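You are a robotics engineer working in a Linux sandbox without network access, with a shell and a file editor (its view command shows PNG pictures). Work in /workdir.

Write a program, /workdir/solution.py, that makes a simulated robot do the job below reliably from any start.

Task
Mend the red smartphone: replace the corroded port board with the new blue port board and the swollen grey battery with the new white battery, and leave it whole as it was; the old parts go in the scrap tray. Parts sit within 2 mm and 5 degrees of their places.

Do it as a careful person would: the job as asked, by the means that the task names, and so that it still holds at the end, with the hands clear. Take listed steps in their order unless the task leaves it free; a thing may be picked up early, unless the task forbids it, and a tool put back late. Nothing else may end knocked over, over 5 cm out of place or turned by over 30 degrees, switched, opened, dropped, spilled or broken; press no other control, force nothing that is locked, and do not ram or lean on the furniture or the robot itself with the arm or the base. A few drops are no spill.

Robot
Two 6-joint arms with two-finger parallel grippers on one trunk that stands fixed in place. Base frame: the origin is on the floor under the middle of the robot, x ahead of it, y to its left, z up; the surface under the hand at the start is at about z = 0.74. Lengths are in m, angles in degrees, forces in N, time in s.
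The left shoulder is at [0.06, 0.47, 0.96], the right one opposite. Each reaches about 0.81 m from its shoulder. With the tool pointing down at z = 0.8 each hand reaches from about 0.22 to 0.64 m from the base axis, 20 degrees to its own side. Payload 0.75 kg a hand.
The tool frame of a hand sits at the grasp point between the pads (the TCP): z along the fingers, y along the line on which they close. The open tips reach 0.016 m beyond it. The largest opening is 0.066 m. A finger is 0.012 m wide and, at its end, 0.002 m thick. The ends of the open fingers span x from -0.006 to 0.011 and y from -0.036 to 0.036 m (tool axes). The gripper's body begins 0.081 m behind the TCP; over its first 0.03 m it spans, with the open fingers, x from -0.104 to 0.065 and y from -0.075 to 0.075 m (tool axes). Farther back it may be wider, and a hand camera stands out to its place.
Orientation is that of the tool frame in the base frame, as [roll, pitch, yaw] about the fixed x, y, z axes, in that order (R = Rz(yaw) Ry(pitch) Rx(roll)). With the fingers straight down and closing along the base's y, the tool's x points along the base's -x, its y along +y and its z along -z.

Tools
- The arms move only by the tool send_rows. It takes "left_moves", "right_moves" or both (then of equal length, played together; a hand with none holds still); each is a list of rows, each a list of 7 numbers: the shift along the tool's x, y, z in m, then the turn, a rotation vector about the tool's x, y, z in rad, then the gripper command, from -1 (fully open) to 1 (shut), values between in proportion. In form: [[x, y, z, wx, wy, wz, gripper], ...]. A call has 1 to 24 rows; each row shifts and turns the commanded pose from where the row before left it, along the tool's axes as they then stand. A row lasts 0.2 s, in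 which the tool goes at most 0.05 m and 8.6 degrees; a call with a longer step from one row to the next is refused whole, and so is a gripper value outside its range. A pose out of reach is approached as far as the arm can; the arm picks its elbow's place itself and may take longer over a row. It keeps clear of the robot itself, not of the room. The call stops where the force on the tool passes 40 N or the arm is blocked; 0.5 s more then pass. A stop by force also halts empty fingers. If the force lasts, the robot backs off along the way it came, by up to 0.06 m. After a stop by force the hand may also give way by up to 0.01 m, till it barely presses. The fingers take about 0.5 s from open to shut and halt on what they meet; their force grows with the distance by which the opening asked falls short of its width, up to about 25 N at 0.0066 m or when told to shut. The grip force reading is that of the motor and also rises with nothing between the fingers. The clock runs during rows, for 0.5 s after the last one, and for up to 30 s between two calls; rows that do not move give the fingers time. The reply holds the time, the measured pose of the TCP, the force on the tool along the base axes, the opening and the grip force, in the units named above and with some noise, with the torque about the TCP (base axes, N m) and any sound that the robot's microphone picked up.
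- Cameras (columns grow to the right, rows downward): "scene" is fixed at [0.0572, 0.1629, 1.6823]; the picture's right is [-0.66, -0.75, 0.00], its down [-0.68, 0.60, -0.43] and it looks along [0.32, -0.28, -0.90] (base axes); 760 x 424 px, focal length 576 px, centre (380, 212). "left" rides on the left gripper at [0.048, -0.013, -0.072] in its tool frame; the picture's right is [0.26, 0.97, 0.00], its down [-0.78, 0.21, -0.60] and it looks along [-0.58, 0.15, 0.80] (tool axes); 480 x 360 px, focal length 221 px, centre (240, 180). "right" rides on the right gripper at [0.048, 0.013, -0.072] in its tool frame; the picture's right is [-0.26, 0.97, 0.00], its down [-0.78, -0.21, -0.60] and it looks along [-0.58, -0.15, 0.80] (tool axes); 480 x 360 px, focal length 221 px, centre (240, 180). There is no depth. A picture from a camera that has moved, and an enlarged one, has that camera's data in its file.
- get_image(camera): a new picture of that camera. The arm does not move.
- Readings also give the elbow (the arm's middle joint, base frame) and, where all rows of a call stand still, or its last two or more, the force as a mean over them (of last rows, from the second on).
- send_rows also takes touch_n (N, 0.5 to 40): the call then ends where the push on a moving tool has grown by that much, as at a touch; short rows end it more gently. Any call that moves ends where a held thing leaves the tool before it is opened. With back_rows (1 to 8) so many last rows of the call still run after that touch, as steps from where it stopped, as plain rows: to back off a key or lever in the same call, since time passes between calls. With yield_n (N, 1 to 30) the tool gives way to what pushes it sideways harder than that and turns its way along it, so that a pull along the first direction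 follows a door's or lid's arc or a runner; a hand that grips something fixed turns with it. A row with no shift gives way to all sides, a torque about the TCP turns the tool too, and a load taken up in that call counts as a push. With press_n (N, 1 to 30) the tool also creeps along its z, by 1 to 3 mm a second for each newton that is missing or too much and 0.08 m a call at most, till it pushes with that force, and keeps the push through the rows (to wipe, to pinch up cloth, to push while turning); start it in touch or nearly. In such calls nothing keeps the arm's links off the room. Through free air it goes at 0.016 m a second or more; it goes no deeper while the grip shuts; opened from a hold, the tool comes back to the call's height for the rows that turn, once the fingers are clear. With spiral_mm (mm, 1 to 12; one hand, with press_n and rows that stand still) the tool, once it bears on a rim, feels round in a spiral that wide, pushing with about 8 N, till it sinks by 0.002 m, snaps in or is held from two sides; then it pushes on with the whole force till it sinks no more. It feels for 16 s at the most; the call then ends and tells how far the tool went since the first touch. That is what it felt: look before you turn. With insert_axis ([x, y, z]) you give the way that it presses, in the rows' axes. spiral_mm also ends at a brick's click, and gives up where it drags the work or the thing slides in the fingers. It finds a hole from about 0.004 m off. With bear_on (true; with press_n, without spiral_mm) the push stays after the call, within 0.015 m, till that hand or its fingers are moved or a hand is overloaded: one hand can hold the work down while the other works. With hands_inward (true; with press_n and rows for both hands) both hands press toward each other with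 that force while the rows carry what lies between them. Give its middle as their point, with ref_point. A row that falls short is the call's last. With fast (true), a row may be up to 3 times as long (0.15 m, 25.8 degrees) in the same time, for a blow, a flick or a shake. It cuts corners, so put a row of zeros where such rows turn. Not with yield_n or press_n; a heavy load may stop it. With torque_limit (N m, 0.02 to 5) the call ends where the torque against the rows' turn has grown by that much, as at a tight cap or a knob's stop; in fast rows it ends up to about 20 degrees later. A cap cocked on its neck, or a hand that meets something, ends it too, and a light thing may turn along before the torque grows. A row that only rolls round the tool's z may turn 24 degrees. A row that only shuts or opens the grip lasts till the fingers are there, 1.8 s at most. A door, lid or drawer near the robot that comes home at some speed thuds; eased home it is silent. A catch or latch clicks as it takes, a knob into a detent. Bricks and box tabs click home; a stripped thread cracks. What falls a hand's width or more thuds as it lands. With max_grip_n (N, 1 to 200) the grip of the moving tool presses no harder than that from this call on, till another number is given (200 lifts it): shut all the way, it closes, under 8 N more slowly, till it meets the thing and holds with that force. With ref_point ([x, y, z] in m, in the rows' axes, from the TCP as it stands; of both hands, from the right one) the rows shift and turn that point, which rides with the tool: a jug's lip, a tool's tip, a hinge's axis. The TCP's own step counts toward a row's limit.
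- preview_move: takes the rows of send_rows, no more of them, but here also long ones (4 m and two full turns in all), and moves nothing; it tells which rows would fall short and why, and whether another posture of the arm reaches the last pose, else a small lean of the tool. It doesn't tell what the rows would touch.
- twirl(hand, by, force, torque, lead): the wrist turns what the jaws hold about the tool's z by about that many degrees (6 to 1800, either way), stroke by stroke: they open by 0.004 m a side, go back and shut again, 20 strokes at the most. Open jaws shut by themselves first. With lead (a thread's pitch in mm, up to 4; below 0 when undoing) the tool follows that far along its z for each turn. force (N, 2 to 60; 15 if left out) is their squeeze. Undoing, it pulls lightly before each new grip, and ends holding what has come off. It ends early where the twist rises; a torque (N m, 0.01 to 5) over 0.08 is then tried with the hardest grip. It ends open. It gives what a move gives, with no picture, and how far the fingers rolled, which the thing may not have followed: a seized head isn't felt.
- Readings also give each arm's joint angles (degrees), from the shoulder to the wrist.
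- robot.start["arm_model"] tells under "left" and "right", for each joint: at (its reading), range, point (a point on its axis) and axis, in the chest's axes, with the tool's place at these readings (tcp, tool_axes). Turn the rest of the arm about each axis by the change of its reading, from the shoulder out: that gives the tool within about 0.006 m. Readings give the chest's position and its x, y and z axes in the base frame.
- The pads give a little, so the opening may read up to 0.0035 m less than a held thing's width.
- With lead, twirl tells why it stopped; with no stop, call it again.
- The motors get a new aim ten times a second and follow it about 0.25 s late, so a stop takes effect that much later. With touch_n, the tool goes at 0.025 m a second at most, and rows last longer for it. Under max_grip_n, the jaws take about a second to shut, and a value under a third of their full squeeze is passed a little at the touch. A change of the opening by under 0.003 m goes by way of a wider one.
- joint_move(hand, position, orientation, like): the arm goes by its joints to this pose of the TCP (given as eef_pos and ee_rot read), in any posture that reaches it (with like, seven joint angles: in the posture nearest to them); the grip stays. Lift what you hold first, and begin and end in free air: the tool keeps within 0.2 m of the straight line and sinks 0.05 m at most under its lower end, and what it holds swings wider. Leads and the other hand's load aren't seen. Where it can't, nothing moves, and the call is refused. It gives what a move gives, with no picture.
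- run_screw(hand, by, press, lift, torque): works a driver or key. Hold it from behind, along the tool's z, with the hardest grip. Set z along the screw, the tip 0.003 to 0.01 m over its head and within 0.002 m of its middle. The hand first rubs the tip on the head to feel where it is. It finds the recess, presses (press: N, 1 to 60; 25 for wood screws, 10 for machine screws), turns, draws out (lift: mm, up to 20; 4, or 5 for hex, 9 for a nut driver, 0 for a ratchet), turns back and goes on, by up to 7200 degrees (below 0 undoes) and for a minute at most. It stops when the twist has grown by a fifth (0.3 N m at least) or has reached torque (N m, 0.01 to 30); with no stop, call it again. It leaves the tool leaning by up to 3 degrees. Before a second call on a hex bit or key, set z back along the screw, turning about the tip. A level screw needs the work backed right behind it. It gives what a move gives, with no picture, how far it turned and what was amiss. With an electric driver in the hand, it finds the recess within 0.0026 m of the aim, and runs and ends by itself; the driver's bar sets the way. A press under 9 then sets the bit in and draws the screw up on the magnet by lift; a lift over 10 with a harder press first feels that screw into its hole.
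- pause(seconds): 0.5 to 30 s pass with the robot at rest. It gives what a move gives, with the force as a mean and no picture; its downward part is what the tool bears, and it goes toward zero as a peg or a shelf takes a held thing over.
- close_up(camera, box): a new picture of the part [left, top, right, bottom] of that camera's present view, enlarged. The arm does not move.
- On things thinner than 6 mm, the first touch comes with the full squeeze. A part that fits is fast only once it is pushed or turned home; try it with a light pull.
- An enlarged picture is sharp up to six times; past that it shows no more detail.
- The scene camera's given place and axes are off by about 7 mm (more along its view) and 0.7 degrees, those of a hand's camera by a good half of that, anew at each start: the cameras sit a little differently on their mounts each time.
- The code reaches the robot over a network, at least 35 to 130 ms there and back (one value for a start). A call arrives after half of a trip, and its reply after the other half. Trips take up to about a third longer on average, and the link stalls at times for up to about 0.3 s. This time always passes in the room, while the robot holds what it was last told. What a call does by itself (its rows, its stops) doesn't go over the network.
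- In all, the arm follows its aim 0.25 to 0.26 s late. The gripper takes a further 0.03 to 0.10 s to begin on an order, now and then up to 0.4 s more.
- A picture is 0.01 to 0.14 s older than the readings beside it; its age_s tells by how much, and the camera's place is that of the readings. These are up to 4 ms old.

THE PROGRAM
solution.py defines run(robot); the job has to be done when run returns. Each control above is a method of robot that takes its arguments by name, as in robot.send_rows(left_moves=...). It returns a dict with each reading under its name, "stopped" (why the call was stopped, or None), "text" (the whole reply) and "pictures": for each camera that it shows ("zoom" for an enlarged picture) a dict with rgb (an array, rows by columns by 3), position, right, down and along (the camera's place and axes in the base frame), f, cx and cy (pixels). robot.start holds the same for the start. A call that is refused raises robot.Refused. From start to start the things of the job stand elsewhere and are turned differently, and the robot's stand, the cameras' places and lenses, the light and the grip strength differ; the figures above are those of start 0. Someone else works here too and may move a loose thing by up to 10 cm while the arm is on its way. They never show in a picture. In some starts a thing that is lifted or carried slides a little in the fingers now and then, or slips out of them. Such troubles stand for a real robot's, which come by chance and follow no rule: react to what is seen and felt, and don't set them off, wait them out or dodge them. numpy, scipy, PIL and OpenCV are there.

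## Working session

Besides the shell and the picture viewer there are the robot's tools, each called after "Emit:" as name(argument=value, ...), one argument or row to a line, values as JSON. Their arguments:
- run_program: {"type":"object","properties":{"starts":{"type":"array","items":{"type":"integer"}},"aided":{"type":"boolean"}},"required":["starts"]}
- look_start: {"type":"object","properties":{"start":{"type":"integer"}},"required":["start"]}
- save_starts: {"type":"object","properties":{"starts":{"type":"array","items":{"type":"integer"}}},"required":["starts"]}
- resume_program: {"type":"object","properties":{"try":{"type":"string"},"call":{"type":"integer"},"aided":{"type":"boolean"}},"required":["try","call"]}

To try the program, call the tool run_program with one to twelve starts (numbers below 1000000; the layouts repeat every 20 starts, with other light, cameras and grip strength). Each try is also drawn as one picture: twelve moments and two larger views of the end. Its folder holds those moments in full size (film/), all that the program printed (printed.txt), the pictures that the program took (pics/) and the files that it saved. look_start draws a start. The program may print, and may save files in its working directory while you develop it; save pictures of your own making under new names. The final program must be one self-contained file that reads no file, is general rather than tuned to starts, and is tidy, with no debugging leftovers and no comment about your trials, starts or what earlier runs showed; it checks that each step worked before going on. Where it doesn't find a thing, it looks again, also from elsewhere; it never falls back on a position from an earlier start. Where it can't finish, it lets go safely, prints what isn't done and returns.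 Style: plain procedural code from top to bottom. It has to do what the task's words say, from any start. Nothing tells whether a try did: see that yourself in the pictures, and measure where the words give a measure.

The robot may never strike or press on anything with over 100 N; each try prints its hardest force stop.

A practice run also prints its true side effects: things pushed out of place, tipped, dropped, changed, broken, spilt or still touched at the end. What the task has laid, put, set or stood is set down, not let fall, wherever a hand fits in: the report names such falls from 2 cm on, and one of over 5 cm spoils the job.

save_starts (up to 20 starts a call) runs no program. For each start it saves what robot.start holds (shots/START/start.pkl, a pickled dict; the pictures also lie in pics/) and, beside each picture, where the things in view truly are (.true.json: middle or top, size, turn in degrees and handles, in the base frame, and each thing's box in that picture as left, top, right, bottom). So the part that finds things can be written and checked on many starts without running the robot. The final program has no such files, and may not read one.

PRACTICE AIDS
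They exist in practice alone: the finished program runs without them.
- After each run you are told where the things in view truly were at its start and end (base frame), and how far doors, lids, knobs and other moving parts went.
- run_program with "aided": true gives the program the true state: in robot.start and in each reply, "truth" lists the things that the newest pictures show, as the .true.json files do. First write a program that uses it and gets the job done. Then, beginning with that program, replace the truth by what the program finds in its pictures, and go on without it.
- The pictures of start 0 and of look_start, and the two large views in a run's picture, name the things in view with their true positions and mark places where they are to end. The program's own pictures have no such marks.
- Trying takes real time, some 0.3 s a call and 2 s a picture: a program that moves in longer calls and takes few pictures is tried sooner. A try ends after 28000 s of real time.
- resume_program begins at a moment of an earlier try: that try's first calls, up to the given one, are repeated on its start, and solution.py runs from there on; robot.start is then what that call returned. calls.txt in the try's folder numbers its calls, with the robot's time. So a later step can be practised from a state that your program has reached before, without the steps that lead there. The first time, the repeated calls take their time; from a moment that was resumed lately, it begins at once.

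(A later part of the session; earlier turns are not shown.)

```bash
cd /workdir; for s in 25 32 33 36 41 49 50; do awk -v s=$s '/^==/{t=$3" "$4} /^   m.*True/ && !/HELD/{m=$0} /^  hold/{h=$0; mm=m; on=($0 ~ /False/)} /^  picked|^trouble/{if(on){sub(/.*\[/,"[",mm); print s, t, substr(mm,1,46), substr(h,8,62), "->", substr($0,1,60)}; on=0}' runs/018_start$s/debug.txt; done | cut -c1-210
```

```text
25 back cover [   1.05 -166.34    7.77   12.15   -0.67   -0. c49 right lean 0 open 66.0 way (0, 0) False [0.  0.  0.3] ->   picked c62 [-0.04  0.21 -0.2 ] 58.7
25 new battery [ 29.24 -46.31  15.77  40.3    0.35 -15.38] li c305 right lean 0 open 66.0 way (90, 0) False [ 0.   0.  -1.5] ->   picked c321 [-0.3   0.03 -1.92] 59.9
32 speaker bar [-67.15  87.59   6.2   13.52   0.24   0.36] li c135 left lean 12 open 27 way (-90, 0) False [0.   0.   0.45] -> trouble with the speaker bar: stopped in row 5 (left hand): 
32 speaker bar [-69.52  -7.13  21.15   0.02   4.9   -0.18] li c349 right lean 8 open 63 way (0, -2.0) False [-2.   0.  -0.3] -> trouble with the speaker bar: the fingers did not close on t
33 swollen battery [ 15.15 171.69  10.99 -18.51  -0.16  -0.07] li c102 left lean 20 open 66.0 way (90, -21) False [ -0.   -21.   ->   picked c116 [  0.32 -22.17   0.15] 59.9
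33 new port [-52.43   1.79  36.77   2.58   3.67   1.5 ] li c259 right lean 4 open 63 way (0, 0) False [ 0.    0.   -1.45] -> trouble with the new port board: the new port board is no lo
36 speaker bar [-51.54  -1.34  37.29   1.96   8.71   1.08] li c130 left lean 12 open 63 way (0, 0) False [0.   0.   0.05] -> trouble with the speaker bar: the fingers did not close on t
36 speaker bar [-51.5   -1.81  37.12   3.23   8.01   1.87] li c150 left lean 12 open 63 way (0, -4) False [-4.    0.    0.05 -> trouble with the speaker bar: the fingers did not close on t
36 speaker bar [-51.41  -1.78  37.     3.23   7.77   1.84] li c169 left lean 12 open 63 way (0, -2.0) False [-2.    0.    0. -> trouble with the speaker bar: the fingers did not close on t
36 speaker bar [-51.2   -1.74  36.64   3.26   7.7    1.81] li c186 left lean 8 open 27 way (-90, 0) False [ 0.   0.  -0.3] -> trouble with the speaker bar: the speaker bar is no longer w
36 new battery [  45.47 -104.14    6.17  -14.08   -0.75   -3. c386 right lean 16 open 66.0 way (90, 0) False [0.   0.   0.29 ->   picked c400 [-0.19 -0.28  0.43] 60.0
41 swollen battery [ 17.35 131.7    9.5   23.75  -0.05  -0.1 ] li c101 left lean 24 open 66.0 way (-90, 0) False [0.   0.   0.55 ->   picked c116 [-0.24  0.45 -0.47] 60.1
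41 speaker bar [-47.91  46.4   14.85 -33.43   1.33   2.21] li c192 left lean 24 open 27 way (90, 0) False [0.   0.   1.05] ->   picked c207 [ 0.35 -0.48  1.59] 14.9
41 corroded port [-26.92  54.61   7.68 -16.56   0.25   0.01] li c249 left lean 16 open 27 way (90, 0) False [ 0.    0.   -0.41 ->   picked c267 [ 0.   -0.28 -0.13] 15.2
41 corroded port [ 15.06 136.79  12.88  27.94  -1.01  -0.1 ] li c313 left lean 24 open 27 way (-90, 0) False [0.   0.   0.25] ->   picked c333 [ 0.38  0.53 -0.59] 15.0
49 back cover [ -0.15 -91.41   9.4  -17.8   -0.06   0.73] li c52 right lean 0 open 66.0 way (0, 0) False [0.  0.  1.9] ->   picked c68 [0.46 0.14 1.55] 58.7
49 corroded port [-47.33   0.23  25.04  -0.    -0.07   0.04]  c202 right lean 4 open 63 way (0, 2.0) False [ 2.    0.   -1.0 ->   picked c213 [ 2.01  0.17 -0.58] 51.1
49 new port [-54.19 -41.24  18.19  35.8    4.07 -31.28] li c290 right lean 0 open 27 way (90, 0) False [ 0.   0.  -1.8] ->   picked c311 [-0.02 -0.07 -1.43] 15.0
49 speaker bar [-68.81  41.78  11.35 -23.69  -9.87 -22.04] li c409 right lean 24 open 27 way (90, 0) False [0.   0.   1.05] ->   picked c424 [-0.24  0.65  1.05] 14.7
49 new battery [ 35.57 -92.17   4.14 -10.41  -0.11   0.25] li c505 right lean 12 open 66.0 way (90, 0) False [ 0.    0.   -0 ->   picked c520 [-0.21  0.13 -0.67] 59.6
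50 swollen battery [-5.71 23.56 27.96  7.46 -0.37  1.21] like 0.9 c83 right lean 0 open 61 way (0, 0) False [0.  0.  0.5] ->   picked c105 [0.36 0.21 0.84] 49.1
50 swollen battery [ 19.64 176.81  10.73 -17.24  -0.16   1.89] li c161 left lean 0 open 61 way (0, 0) False [0.  0.  2.1] ->   picked c183 [ 0.71 -0.12  2.69] 49.1
50 corroded port [-47.25   0.26  25.09   0.04  -0.23   0.2 ]  c260 right lean 0 open 63 way (0, 2.0) False [ 2.   0.  -1.8] ->   picked c275 [ 1.77  0.21 -1.91] 51.1
50 speaker bar [-57.57  91.84   4.05  -0.08  29.54  -2.86] li c401 right lean 24 open 63 way (0, 0) False [0.   0.   1.05] ->   picked c417 [-0.54  0.25  0.5 ] 50.5
50 new battery [-6.08 -4.52 28.76 -5.1   1.96 -1.24] like 0.8 c507 right lean 0 open 61 way (0, 0) False [ 0.   0.  -1.5] ->   picked c521 [-1.    0.1   0.06] 49.0
50 new battery [ 22.03 -53.95   7.37  17.2    0.19   0.11] li c536 right lean 16 open 66.0 way (-90, 0) False [ 0.    0.   - ->   picked c552 [0.19 0.08 0.49] 60.0
50 back cover [  -5.2  -105.8     4.17   -6.6    -0.28    3. c650 right lean 0 open 66.0 way (0, 0) False [0.  0.  0.3] ->   picked c662 [-0.03  0.09  0.5 ] 58.9
```

```bash
cd /workdir; ls; wc -l src/*.py; cat src/0_head.py src/a_math.py src/b_arm.py
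```

```text
dev
mont.py
pics
runs
shots
solution.py
src
start0
   38 src/0_head.py
   69 src/a_math.py
  211 src/b_arm.py
  207 src/c_vision.py
   92 src/d_locate.py
  239 src/e_things.py
  397 src/f_moves.py
  132 src/g_job.py
 1385 total
import re
from types import SimpleNamespace

import cv2
import numpy as np
from numpy.linalg import inv
from scipy.ndimage import gaussian_filter1d
from scipy.spatial.transform import Rotation

# Gripper. The tip frame has the tool's axes and lies midway between the fingers' ends.
FULL_OPENING = 66.0
TIP_IN_TOOL = (2.5, 0.0, 16.0)
FINGER_HALF, FINGER_END, FINGER_TAPER, FINGER_SLOPE = 5.05, 1.57, 0.19, 0.445

# How far (degrees) each joint's aim must lie beyond the joint to hold it up and to drag it.
SAG = np.array([0, 0, -0.1, 0, -0.04, 0])
SAG_PER_LEVER = np.array([0, 0.0024, 0.0012, 0.003, 0.0006, 0])
FRICTION = np.array([0.27, 0.3, 0.2, 0.1, 0.06, 0.24])
FRICTION_PER_SAG = np.array([0, 0.31, 0.28, 0, 0, 0])
STIFFNESS = np.array([43.0, 265.0, 227.0, 10.0, 37.0, 10.0])
BIG_JOINTS = np.array([True, True, True, False, False, True])
STRAIGHTEST_ELBOW = np.radians(15)

# Calibrated on the way: joint offsets, the mat's pose and the camera's seat on the hand.
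ERROR_PRIOR = np.r_[np.radians([1.5, 1.5, 2, 4, 3, 4]), 25, 25, 4, np.radians([0.2, 0.2, 4]),
                    3, 3, 3, np.radians([0.4, 0.4, 0.4])]

MAT_LEVEL = 748.0
OUTLINES = [(0, 0, 94.6, 51.7), (55, -125, 37.0, 31.6), (-55, -125, 14.65, 32.6),
            (-69.9, 110.25, 14.75, 32.8), (0, -234.8, 74.6, 41.65)]
RESTS = [(55, -125, 24, 19), (-55, -125, 6.7, 19), (-70, 110, 6.7, 19)]
LINE, LIGHTER, DARKER = (0, 0, 0), (0.33, 0.33, 0.33), (-0.33, -0.33, -0.33)
REDDER, BLUER, WARMER = (1.0, -0.5, -0.5), (-0.7, 0.0, 0.7), (0.7, 0.0, -0.7)
REST_TOP, TRAY_FLOOR, FRAME_TOP, TRAVEL_HEIGHT = 6.6, 3.6, 31.6, 43.0
COVER_SPOT, RELAY_SPOT = (0, -235, 0), (10, 98, 0)
SPEAKER_REST, BOARD_REST, BATTERY_REST = (-70, 110, 7.3), (-55, -125, REST_TOP), (55, -125, REST_TOP)
BOARD_SEAT, SPEAKER_SEAT = (-47.4, 0, 24.6), (-47.4, 0, 27.6)
BATTERY_SEAT, COVER_SEAT = (-4.9, 0, 24.6), (0, 0, 23.3)
def require(condition, trouble):
    if not condition:
        raise RuntimeError(trouble)


# ---------------------------------------------------------------- rigid motions

def pose(position=(0, 0, 0), rotation=np.eye(3)):
    matrix = np.eye(4)
    matrix[:3, :3] = rotation
    matrix[:3, 3] = position
    return matrix


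def turn(rotvec):
    return cv2.Rodrigues(np.asarray(rotvec, float))[0]


def twist(vector):
    return pose(vector[:3], turn(vector[3:]))


def untwist(matrix):
    return np.r_[matrix[:3, 3], Rotation.from_matrix(matrix[:3, :3]).as_rotvec()]


def flat(x, y, z=0.0, yaw=0.0):
    """A level pose; yaw in degrees."""
    return pose((x, y, z), turn((0, 0, np.radians(yaw))))


def yaw_of(matrix):
    return np.degrees(np.arctan2(-matrix[0, 1], matrix[1, 1]))


def tilt_of(matrix):
    return np.degrees(np.arccos(np.clip(matrix[2, 2], -1, 1)))


def shifted(matrix, x=0.0, y=0.0, z=0.0):
    return pose((x, y, z)) @ matrix


def at_height(matrix, z):
    return shifted(matrix, z=z - matrix[2, 3])


def level(matrix, z=None):
    return flat(*matrix[:2, 3], matrix[2, 3] if z is None else z, yaw_of(matrix))


def apply(matrix, points):
    return np.asarray(points) @ matrix[:3, :3].T + matrix[:3, 3]


def gap(goal, present):
    """Shift and rotation vector from one pose to another, in their common frame."""
    return np.r_[goal[:3, 3] - present[:3, 3],
                 Rotation.from_matrix(goal[:3, :3] @ present[:3, :3].T).as_rotvec()]


def between(first, second, share):
    step = gap(second, first) * share
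    return pose(first[:3, 3] + step[:3], turn(step[3:]) @ first[:3, :3])


def downward(x, y, z, lean=0.0, yaw=0.0):
    """Fingertips pointing down, leaning forward by `lean` degrees about the closing line."""
    return flat(x, y, z, yaw) @ pose(rotation=turn((0, np.pi - np.radians(lean), 0)))
# ---------------------------------------------------------------- arms

def make_arm(robot, side, things):
    start = robot.start
    model = start["arm_model"][side]
    joints = [0, 1, 3, 4, 5, 6]
    chest = pose(np.array(start["chest position"]) * 1000,
                 Rotation.from_matrix(np.array(start["chest axes"]).T).as_matrix())
    axes = np.array(model["axis"])[joints] @ chest[:3, :3].T
    arm = SimpleNamespace(
        robot=robot, side=side, sign=1 if side == "left" else -1,
        home=np.radians(model["at"])[joints],
        points=apply(chest, np.array(model["point"])[joints] * 1000),
        axes=axes / np.linalg.norm(axes, axis=1, keepdims=True),
        tool=chest @ pose(np.array(model["tcp"]) * 1000,
                          Rotation.from_matrix(np.array(model["tool_axes"]).T).as_matrix()),
        things=things, latch=things.cover, held=None, mat=None, parked=False, ready=False,
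        opening=FULL_OPENING, lean=0, trim=np.zeros(6),
        errors=np.zeros(18), spread=np.diag(ERROR_PRIOR ** 2))
    arm.q = arm.aim = arm.fixed_at = arm.home.copy()
    take_reading(arm, start)
    arm.mount = inv(arm.read) @ camera_pose(start["pictures"][side])
    arm.tip = inv(arm.mount) @ pose(TIP_IN_TOOL)
    return arm


def forward(arm, q):
    """Tool pose in the base frame and its Jacobian at these joint angles."""
    chain = np.eye(4)
    axes, points = [], []
    for axis, point, angle in zip(arm.axes, arm.points, q - arm.home):
        axes.append(chain[:3, :3] @ axis)
        points.append(apply(chain, point))
        rotation = turn(axis * angle)
        chain = chain @ pose(point - rotation @ point, rotation)
    tool = chain @ arm.tool
    return tool, np.vstack([np.cross(axes, tool[:3, 3] - np.array(points)).T, np.transpose(axes)])


def inverse(arm, tool, q):
    """Joint angles nearest to q that bring the tool to this pose, or as near as they can."""
    q = q.copy()
    weight = np.array([1, 1, 1, 200, 200, 200])
    for _ in range(40):
        reached, jacobian = forward(arm, q)
        miss = gap(tool, reached) * weight
        if np.abs(miss).max() < 1e-3:
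            break
        jacobian = jacobian * weight[:, None]
        step = np.linalg.solve(jacobian.T @ jacobian + np.eye(6), jacobian.T @ miss)
        q += step * min(1, 0.3 / (np.abs(step).max() + 1e-12))
        q[2] = max(q[2], STRAIGHTEST_ELBOW)
    return q


def take_reading(arm, reply):
    arm.read = pose(np.array(reply[arm.side + "_eef_pos"]) * 1000,
                    Rotation.from_euler("xyz", reply[arm.side + "_ee_rot"], degrees=True).as_matrix())
    arm.q = inverse(arm, arm.read, np.radians(reply[arm.side + "_joint angles"])[[0, 1, 3, 4, 5, 6]])
    arm.width = reply[arm.side + "_width"] * 1000
    listen(arm, reply)


def listen(arm, reply):
    """A snap tells that the latching part in work has caught, a pop that it has come free."""
    for sound in re.findall(r"\b(snap|pop)\b", reply["text"]):
        arm.latch.latched = sound == "snap"


def camera_at(arm, q, errors=None):
    """Where the hand camera truly is in the mat frame, by the calibration so far."""
    errors = arm.errors if errors is None else errors
    return (twist(errors[6:12]) @ inv(arm.mat) @ forward(arm, q + errors[:6])[0]
            @ arm.mount @ twist(errors[12:]))


def tip_of(arm):
    return camera_at(arm, arm.q) @ arm.tip


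def tool_for(arm, tip):
    """The true tool pose in the base frame for a pose of the fingertips in the mat frame."""
    return arm.mat @ inv(twist(arm.errors[6:12])) @ tip @ inv(arm.mount @ twist(arm.errors[12:]) @ arm.tip)


def joints_for(arm, tip, near):
    """The joint readings at which the fingertips truly have this pose."""
    return inverse(arm, tool_for(arm, tip), near + arm.errors[:6]) - arm.errors[:6]


def reaches(arm, tip, spare=18.0):
    """Whether the arm gets to a pose with so many mm to spare."""
    shoulder, elbow, wrist = arm.points[[1, 2, 4]]
    length = np.linalg.norm(elbow - shoulder) + np.linalg.norm(wrist - elbow)
    return np.linalg.norm(apply(tool_for(arm, tip) @ inv(arm.tool), wrist) - shoulder) < length - spare


def send(arm, aims):
    """Send joint aims as rows, and take the reading."""
    command = forward(arm, arm.aim)[0]
    grip = float(np.clip(1 - 2 * arm.opening / FULL_OPENING, -1, 1))
    rows = []
    for aim in aims:
        start, end = command, forward(arm, aim)[0]
        step = gap(end, start)
        count = int(max(np.linalg.norm(step[:3]) / 45, np.linalg.norm(step[3:]) / 0.14)) + 1
        for index in range(1, count + 1):
            following = between(start, end, index / count)
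            row = untwist(inv(command) @ following)
            rows.append([*map(float, row[:3] / 1000), *map(float, row[3:]), grip])
            command = following
    arm.aim = np.array(aims[-1])
    for first in range(0, len(rows), 24):
        reply = arm.robot.send_rows(**{arm.side + "_moves": rows[first:first + 24]})
        take_reading(arm, reply)
        if reply["stopped"]:
            arm.aim = arm.q
            require(False, reply["stopped"])


def anchor(arm, tool):
    """Go to an absolute pose, so that the commanded pose is known again."""
    angles = Rotation.from_matrix(tool[:3, :3]).as_euler("xyz", degrees=True)
    reply = arm.robot.joint_move(hand=arm.side, position=[float(v) for v in tool[:3, 3] / 1000],
                                 orientation=[float(v) for v in angles])
    take_reading(arm, reply)
    arm.aim = inverse(arm, tool, arm.q)


def led(arm, q, way=np.zeros(6)):
    """The aim that holds each joint at q against gravity, and drags it against friction.

    `way` is -1, 0 or 1 for each joint."""
    tool, jacobian = forward(arm, q)
    sag = np.radians(jacobian[2] * SAG_PER_LEVER + SAG)
    return q + sag + arm.trim + way * (np.radians(FRICTION) + FRICTION_PER_SAG * np.abs(sag))


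def glide(arm, path, learn=True):
    """Follow a path of joint angles. In free air, learn from where the joints come to rest."""
    points = [arm.q] + list(path)
    aims = []
    for last, point in zip(points, points[1:]):
        way = np.clip((point - last) * len(path) / 0.001, -1, 1)
        if not aims and len(path) > 1:
            aims.append(led(arm, last, 0.7 * way))
        aims.append(led(arm, point, way))
    if np.linalg.norm(gap(forward(arm, aims[-1])[0], forward(arm, arm.aim)[0])[:3]) < 3:
        aims.insert(0, aims[0] + (0, np.radians(0.35) * (-way[1] or 1), 0, 0, 0, 0))
    send(arm, aims + aims[-1:])
    if learn:
        dragged = np.abs(way) > 0.9
        dragged[3:5] = True
        arm.trim = arm.trim + 0.2 * dragged * np.clip(points[-1] - arm.q, -0.005, 0.005)


def line_to(arm, tip, step=30.0):
    """Joint path that takes the fingertips straight to a pose, `step` mm a row."""
    start = tip_of(arm)
    way = gap(tip, start)
    count = int(max(np.linalg.norm(way[:3]) / step, np.linalg.norm(way[3:]) * 300 / step)) + 1
    path = [arm.q]
    for index in range(1, count + 1):
        path.append(joints_for(arm, between(start, tip, index / count), path[-1]))
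    return path[1:]


def move(arm, tip, step=30.0, learn=True):
    require(reaches(arm, tip, 5), "the place is out of the arm's reach")
    glide(arm, line_to(arm, tip, step), learn)


def settle(arm, goal, across=0.6, height=0.8, angle=0.6, tries=14):
    """Nudge the fingertips until they are within these tolerances (mm, degrees) of a pose.

    The three big joints stick, so each is moved only when that is worth it."""
    scale = 1 / np.r_[across, across, height, np.radians([1.5 * angle, 1.5 * angle, angle])]
    stuck = np.zeros(6)
    for attempt in range(tries + 1):
        tip = tip_of(arm)
        miss = gap(goal, tip) * scale
        if max(np.hypot(*miss[:2]), *np.abs(miss[2:])) < 1:
            return True
        if attempt == tries:
            return False
        jacobian = np.transpose([gap(camera_at(arm, arm.q + step) @ arm.tip, tip) / 1e-4
                                 for step in np.eye(6) * 1e-4]) * scale[:, None]
        options = []
        for choice in np.ndindex(2, 2, 2, 2):
            free = np.array([*choice[:3], 1, 1, choice[3]], bool)
            step = np.zeros(6)
            part = jacobian[:, free]
            step[free] = np.linalg.solve(part.T @ part + 500 * np.eye(free.sum()), part.T @ miss)
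            cost = np.sum((miss - jacobian @ step) ** 2) + 0.3 * sum(choice[:3]) + 0.1 * choice[3]
            options.append((cost, tuple(step)))
        step = np.array(min(options)[1])
        before = arm.q
        extra = np.where(stuck * step > 0, stuck, 0)
        glide(arm, [before + step + extra])
        lazy = (np.abs(arm.q - before) < 0.3 * np.abs(step)) & BIG_JOINTS
        stuck = np.where(lazy, np.clip(extra + np.sign(step) * 0.0012, -0.005, 0.005), 0)


def bear(arm, aim, force):
    """Add a vertical force (N, upward) to an aim, spread over the joints so that it stays vertical."""
    send(arm, [aim + forward(arm, arm.q)[1][2] / 1000 * force / STIFFNESS] * 2)


def set_opening(arm, opening):
    arm.opening = min(opening, FULL_OPENING)
    send(arm, [arm.aim] * 4)
```

```bash
cd /workdir; cat src/c_vision.py src/d_locate.py
```

```text
# ---------------------------------------------------------------- pictures and edges

def camera_pose(picture):
    axes = np.c_[picture["right"], picture["down"], picture["along"]]
    return pose(np.array(picture["position"]) * 1000, Rotation.from_matrix(axes).as_matrix())


def as_view(picture):
    return SimpleNamespace(rgb=np.asarray(picture["rgb"], np.float32), f=picture["f"],
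                           centre=np.array([picture["cx"], picture["cy"]]) - 0.5)


def take_picture(arm):
    reply = arm.robot.get_image(camera=arm.side)
    listen(arm, reply)
    arm.lens = as_view(reply["pictures"][arm.side])
    return arm.lens


def zoom(arm, points, margin=8):
    """An enlarged picture that holds these points, given in the camera's frame."""
    size = np.array(arm.lens.rgb.shape[1::-1])
    pixels = np.clip(project(arm.lens, points), 0, size)
    low, high = pixels.min(0) - margin, pixels.max(0) + margin
    extent = np.array([4, 3]) * int(np.clip(np.ceil(max((high - low) / [4, 3])), 20, size[0] // 4))
    corner = np.clip(np.round((low + high - extent) / 2), 0, size - extent).astype(int)
    box = [int(v) for v in (*corner, *(corner + extent))]
    reply = arm.robot.close_up(camera=arm.side, box=box)
    listen(arm, reply)
    return as_view(reply["pictures"]["zoom"])


def project(view, points):
    return points[..., :2] / np.maximum(points[..., 2:], 1e-3) * view.f + view.centre


def rays(view, pixels):
    slopes = (np.asarray(pixels, float) - view.centre) / view.f
    return np.concatenate([slopes, np.ones(slopes.shape[:-1] + (1,))], -1)


def on_level(view, camera, pixels, z):
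    """Where the rays through these pixels meet the level z."""
    along = rays(view, pixels) @ camera[:3, :3].T
    return camera[:3, 3] + along * (z - camera[2, 3]) / np.minimum(along[..., 2:], -1e-3)


def edge(start, end, inward, tint, spacing=2.0):
    """Samples of a straight edge: rows of point, tangent, inward direction and tint.

    The tint weighs red, green and blue so that the sum rises toward the inside."""
    start, end = np.array(start, float), np.array(end, float)
    length = np.linalg.norm(end - start)
    count = max(1, round(length / spacing))
    points = start + (np.arange(count)[:, None] + 0.5) / count * (end - start)
    return np.c_[points, np.tile(np.r_[(end - start) / length, inward, tint], (count, 1))]


def rectangle(x, y, z, half_x, half_y, tint, corner=1.0, spacing=2.0, sides="FNLR"):
    """The far, near, left and right edges of a level rectangle, short of its corners."""
    a, b = half_x - corner, half_y - corner
    ends = {"F": ((half_x, -b), (half_x, b), (-1, 0, 0)), "N": ((-half_x, -b), (-half_x, b), (1, 0, 0)),
            "L": ((-a, half_y), (a, half_y), (0, -1, 0)), "R": ((-a, -half_y), (a, -half_y), (0, 1, 0))}
    return np.vstack([edge((x + p[0], y + p[1], z), (x + q[0], y + q[1], z), inward, tint, spacing)
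                      for p, q, inward in (ends[side] for side in sides)])


def circle(x, y, z, radius, tint, count=16):
    angles = np.arange(count) * 2 * np.pi / count
    out = np.c_[np.cos(angles), np.sin(angles), np.zeros(count)]
    return np.c_[out * radius + (x, y, z), np.cross((0, 0, 1), out), -out, np.tile(tint, (count, 1))]


def placed(matrix, edges):
    rotation = matrix[:3, :3].T
    return np.c_[apply(matrix, edges[:, :3]), edges[:, 3:6] @ rotation, edges[:, 6:9] @ rotation, edges[:, 9:]]


def box(matrix, low, high):
    """A solid as rows of planes (normal, offset), inside where normal . point <= offset."""
    return moved_solid(matrix, np.c_[np.vstack([np.eye(3), -np.eye(3)]), np.r_[high, -np.array(low)]])


def moved_solid(matrix, planes):
    normals = planes[:, :3] @ matrix[:3, :3].T
    return np.c_[normals, planes[:, 3] + normals @ matrix[:3, 3]]


def finger_solids(arm, margin=0.8):
    """Both fingers in the camera's frame."""
    half = arm.width / 2
    return [moved_solid(arm.tip, np.array([
        [0, 0, 1, margin], [0, 0, -1, 62], [0, -s, 0, margin - half],
        [0, s, FINGER_SLOPE, half + FINGER_END + margin],
        [1, 0, FINGER_TAPER, FINGER_HALF + margin], [-1, 0, FINGER_TAPER, FINGER_HALF + margin]]))
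        for s in (-1, 1)]


def hidden(points, solids):
    """Which points the solids hide; all in the camera's frame."""
    result = np.zeros(len(points), bool)
    for planes in solids:
        along = points @ planes[:, :3].T
        share = planes[:, 3] / np.where(np.abs(along) < 1e-9, 1e-9, along)
        enter = np.where(along < 0, share, 0).max(1)
        leave = np.where(along >= 0, share, np.inf).min(1)
        result |= (enter < leave) & (enter < 1)
    return result


def in_view(view, points, border=4):
    pixels = project(view, points)
    size = np.array(view.rgb.shape[1::-1])
    return (points[:, 2] > 20) & (pixels > border).all(1) & (pixels < size - border).all(1)


def is_mat(rgb):
    red, green, blue = rgb[..., 0], rgb[..., 1], rgb[..., 2]
    return (blue > 1.2 * red) & (green > 1.08 * red) & (green > 0.62 * blue) & (blue > 30)


def find_edges(view, edges, reach):
    """Search up to `reach` mm across each edge sample (camera frame).

    Returns which samples were found, and for each the normal of the plane
    through the camera and the edge as seen."""
    pixels = project(view, edges[:, :3])
    along = project(view, edges[:, :3] + 0.05 * edges[:, 3:6]) - pixels
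    along /= np.linalg.norm(along, axis=1, keepdims=True) + 1e-12
    across = np.c_[along[:, 1], -along[:, 0]]
    across *= np.where(((project(view, edges[:, :3] + 0.05 * edges[:, 6:9]) - pixels) * across).sum(1) < 0, -1, 1)[:, None]
    scale = view.f / edges[:, 2]
    limit = np.clip(reach * scale, 1.5, 60)
    gap_px = int(max(2, round(np.median(scale))))
    half = int(limit.max()) + 2 * gap_px + 4
    steps = np.arange(-half, half + 1)
    grid = (pixels[:, None, None] + across[:, None, None] * steps[None, :, None, None]
            + along[:, None, None] * np.arange(-2, 3)[None, None, :, None])
    grid = grid.reshape(len(edges), -1, 2).astype(np.float32)
    profile = cv2.remap(view.rgb, grid[..., 0], grid[..., 1], cv2.INTER_LINEAR, borderMode=cv2.BORDER_REPLICATE)
    profile = profile.reshape(len(edges), len(steps), 5, 3).mean(2)

    level = gaussian_filter1d(profile.max(2), 3.0, axis=1) + 15
    response = 2.5 * gaussian_filter1d((profile * edges[:, None, 9:]).sum(2), 1.0, axis=1, order=1) / level
    lines = ~edges[:, 9:].any(1)
    if lines.any():
        smooth = gaussian_filter1d(profile[lines], max(0.6, gap_px / 4), axis=1)
        light = smooth @ np.array([0.6, 0.4, 0])
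        one, other = np.roll(light, gap_px, 1), np.roll(light, -gap_px, 1)
        rise = light - (one + other) / 2
        plain = (is_mat(np.roll(smooth, gap_px + 1, 1)) & is_mat(np.roll(smooth, -gap_px - 1, 1))
                 & (np.abs(one - other) < 1.2 * rise))
        plain |= np.roll(plain, 1, 1) | np.roll(plain, -1, 1)
        response[lines] = np.where(plain, 3 * rise / (one + other + 20), 0)

    peak = np.zeros(response.shape, bool)
    peak[:, 1:-1] = (response[:, 1:-1] >= response[:, :-2]) & (response[:, 1:-1] > response[:, 2:])
    offset = steps / limit[:, None]
    score = np.where(peak & (np.abs(offset) <= 1) & (response > 0.055), response * np.exp(-offset ** 2), 0)
    best = np.clip(score.argmax(1), 1, len(steps) - 2)
    a, b, c = (response[np.arange(len(edges)), best + k] for k in (-1, 0, 1))
    seen = pixels + across * (steps[best] + 0.5 * (a - c) / np.minimum(a - 2 * b + c, -1e-9))[:, None]
    normals = np.cross(rays(view, seen), rays(view, seen + along))
    return score.max(1) > 0, normals / np.linalg.norm(normals, axis=1, keepdims=True)


def fit(views, edges, guess, spread, reaches, solids=(), start=None):
    """Fit a rigid model's pose (model to camera) to its edges in pictures from one place.

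    `spread` is the covariance of the guess, as a twist in the model's frame."""
    firmness = inv(spread)
    matrix = guess if start is None else start
    result = SimpleNamespace(pose=matrix, good=0, share=0.0, information=np.zeros((6, 6)))
    for reach in reaches:
        model = placed(matrix, edges)
        clear = ~hidden(model[:, :3], solids)
        index, normals, sigma, tried = [], [], [], 0
        for view in views:
            chosen = np.flatnonzero(clear & in_view(view, model[:, :3]))
            if len(chosen):
                found, planes = find_edges(view, model[chosen], reach)
                index.append(chosen[found])
                normals.append(planes[found])
                sigma.append(np.hypot(0.2 * model[chosen[found], 2] / view.f, 0.05))
                tried += len(chosen)
        if sum(map(len, index)) < 6:
            return SimpleNamespace(pose=matrix, good=0, share=0.0, information=np.zeros((6, 6)))
        index, normals, sigma = np.concatenate(index), np.vstack(normals), np.concatenate(sigma)
        points = edges[index, :3]
        loose = np.hypot(sigma, reach / 8) if reach > reaches[-1] else sigma
        for _ in range(4):
            miss = (apply(matrix, points) * normals).sum(1)
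            local = normals @ matrix[:3, :3]
            jacobian = np.c_[local, np.cross(points, local)]
            weight = 0.25 / loose ** 2 / (1 + (miss / loose / 2) ** 2) ** 1.5
            information = jacobian.T @ (jacobian * weight[:, None])
            pull = jacobian.T @ (weight * miss) + firmness @ untwist(inv(guess) @ matrix)
            matrix = matrix @ twist(-np.linalg.solve(information + firmness, pull))
        good = np.abs((apply(matrix, points) * normals).sum(1)) < 3 * sigma
        result = SimpleNamespace(pose=matrix, good=int(good.sum()), share=good.sum() / tried,
                                 information=information, index=index[good])
    return result


def spread_of(shift, angle):
    """Covariance of a twist from deviations in mm and degrees, one value or three each."""
    return np.diag(np.r_[np.ones(3) * shift, np.radians(np.ones(3) * angle)] ** 2)
# ---------------------------------------------------------------- where the hand is

def mat_edges():
    lines = [rectangle(x, y, 0, a, b, LINE, corner=4, spacing=3) for x, y, a, b in OUTLINES]
    return np.vstack(lines + [rectangle(0, 0, 0, 130, 315, BLUER, corner=10, spacing=10)])


def finger_edges(width):
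    edges = []
    for s in (-1, 1):
        y, half, rise = s * width / 2, FINGER_HALF, 14.0
        wide = half + FINGER_TAPER * rise
        edges += [edge((half - 0.5, y, 0), (0.5 - half, y, 0), (0, s, -1), DARKER, 0.7),
                  edge((half, y + s * FINGER_END, 0),
                       (wide, y + s * (FINGER_END + FINGER_SLOPE * rise), -rise), (-1, 0, 0), DARKER, 1.0),
                  edge((-half, y, 0), (-wide, y, -rise), (1, 0, 0), DARKER, 1.0)]
    return np.vstack(edges)


def calibrate_fingers(arm):
    """Measure where the fingertips are in the hand camera's frame."""
    edges = finger_edges(arm.width)
    spread = spread_of(4, 0.4)
    view = take_picture(arm)
    starts = [arm.tip @ pose((x, y, 0)) for x in (-4, 0, 4) for y in (-4, 0, 4)]
    rough = max((fit([view], edges, arm.tip, spread, [4, 3, 2, 1], start=s) for s in starts),
                key=lambda result: result.good)
    views = [zoom(arm, apply(rough.pose, half[:, :3]), 5) for half in np.split(edges, 2)]
    fine = fit(views, edges, arm.tip, spread, [1, 0.6, 0.4], start=rough.pose)
    if fine.share > 0.6:
        arm.tip = fine.pose
    return fine.share > 0.6


def mat_in_camera(arm):
    """The mat's expected pose in the camera's frame, and how that depends on the calibration."""
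    expected = inv(camera_at(arm, arm.q))
    columns = [untwist(inv(expected) @ inv(camera_at(arm, arm.q, arm.errors + step))) / 1e-4
               for step in np.eye(18) * 1e-4]
    return expected, np.transpose(columns)


def search_mat(view, expected, spread, solids):
    """Find the mat's lines when the camera may point several degrees off."""
    light = cv2.GaussianBlur(view.rgb, (0, 0), 0.7) @ np.array([0.6, 0.4, 0], np.float32)
    ridge = (light - cv2.morphologyEx(light, cv2.MORPH_OPEN, np.ones((5, 5)))) / (light + 10)
    blue = cv2.erode(is_mat(cv2.blur(view.rgb, (7, 7))).astype(np.uint8), np.ones((3, 3)))
    distance = cv2.distanceTransform(((ridge < 0.05) | (blue == 0)).astype(np.uint8), cv2.DIST_L2, 3)
    nearness = np.pad(np.exp(-(distance / 4) ** 2), 1)
    edges = mat_edges()
    points = apply(expected, edges[~edges[:, 9:].any(1), :3][::2])
    wide, narrow = np.arange(-10, 10.1), np.arange(-10, 10.1, 2)
    turns = np.radians(np.stack(np.meshgrid(wide, wide, narrow), -1).reshape(-1, 3))
    rotations = Rotation.from_rotvec(turns).as_matrix()
    pixels = np.round(project(view, np.einsum("nij,kj->nki", rotations, points))) + 1
    pixels = np.clip(pixels, 0, np.array(nearness.shape[::-1]) - 1).astype(int)
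    score = nearness[pixels[..., 1], pixels[..., 0]].sum(1)
    results = []
    for _ in range(6):
        best = score.argmax()
        score[np.linalg.norm(turns - turns[best], axis=1) < 0.05] = 0
        results.append(fit([view], edges, expected, spread, [12, 8, 5, 3, 2], solids,
                           start=pose(rotation=rotations[best]) @ expected))
    return max(results, key=lambda result: result.good)


def locate(arm):
    """Look at the mat and bring the arm's calibration up to date. Tells whether that worked."""
    views = [take_picture(arm)]
    travel = np.linalg.norm(arm.q - arm.fixed_at)
    drift = np.r_[np.ones(6) * (0.0002 + 0.006 * travel), np.ones(3) * (0.1 + 1.5 * travel), np.zeros(9)]
    spread = arm.spread + np.diag(drift ** 2)
    expected, jacobian = mat_in_camera(arm)
    likely = jacobian @ spread @ jacobian.T + spread_of(0.3, 0.05)
    solids = occluders(arm)
    found = fit(views, mat_edges(), expected, 4 * likely, [6, 4, 2.5, 1.5, 1.2], solids)
    if found.share < 0.75:
        rough = search_mat(views[0], expected, 4 * likely + spread_of(3, 1), solids)
        again = fit(views, mat_edges(), expected, 4 * likely, [2.5, 1.5, 1.2], solids, start=rough.pose)
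        found = again if again.good > 1.1 * found.good else found
    arm.found = found
    if found.good < 25 or found.share < 0.6:
        return False
    noise = inv(found.information + inv(spread_of(100, 30))) + spread_of(0.02, 0.005)
    before = arm.errors
    for _ in range(3):
        expected, jacobian = mat_in_camera(arm)
        gain = spread @ jacobian.T @ inv(jacobian @ spread @ jacobian.T + noise)
        arm.errors = before + gain @ (untwist(inv(expected) @ found.pose) + jacobian @ (arm.errors - before))
    arm.spread = (np.eye(18) - gain @ jacobian) @ spread
    arm.fixed_at = arm.q
    return True
```

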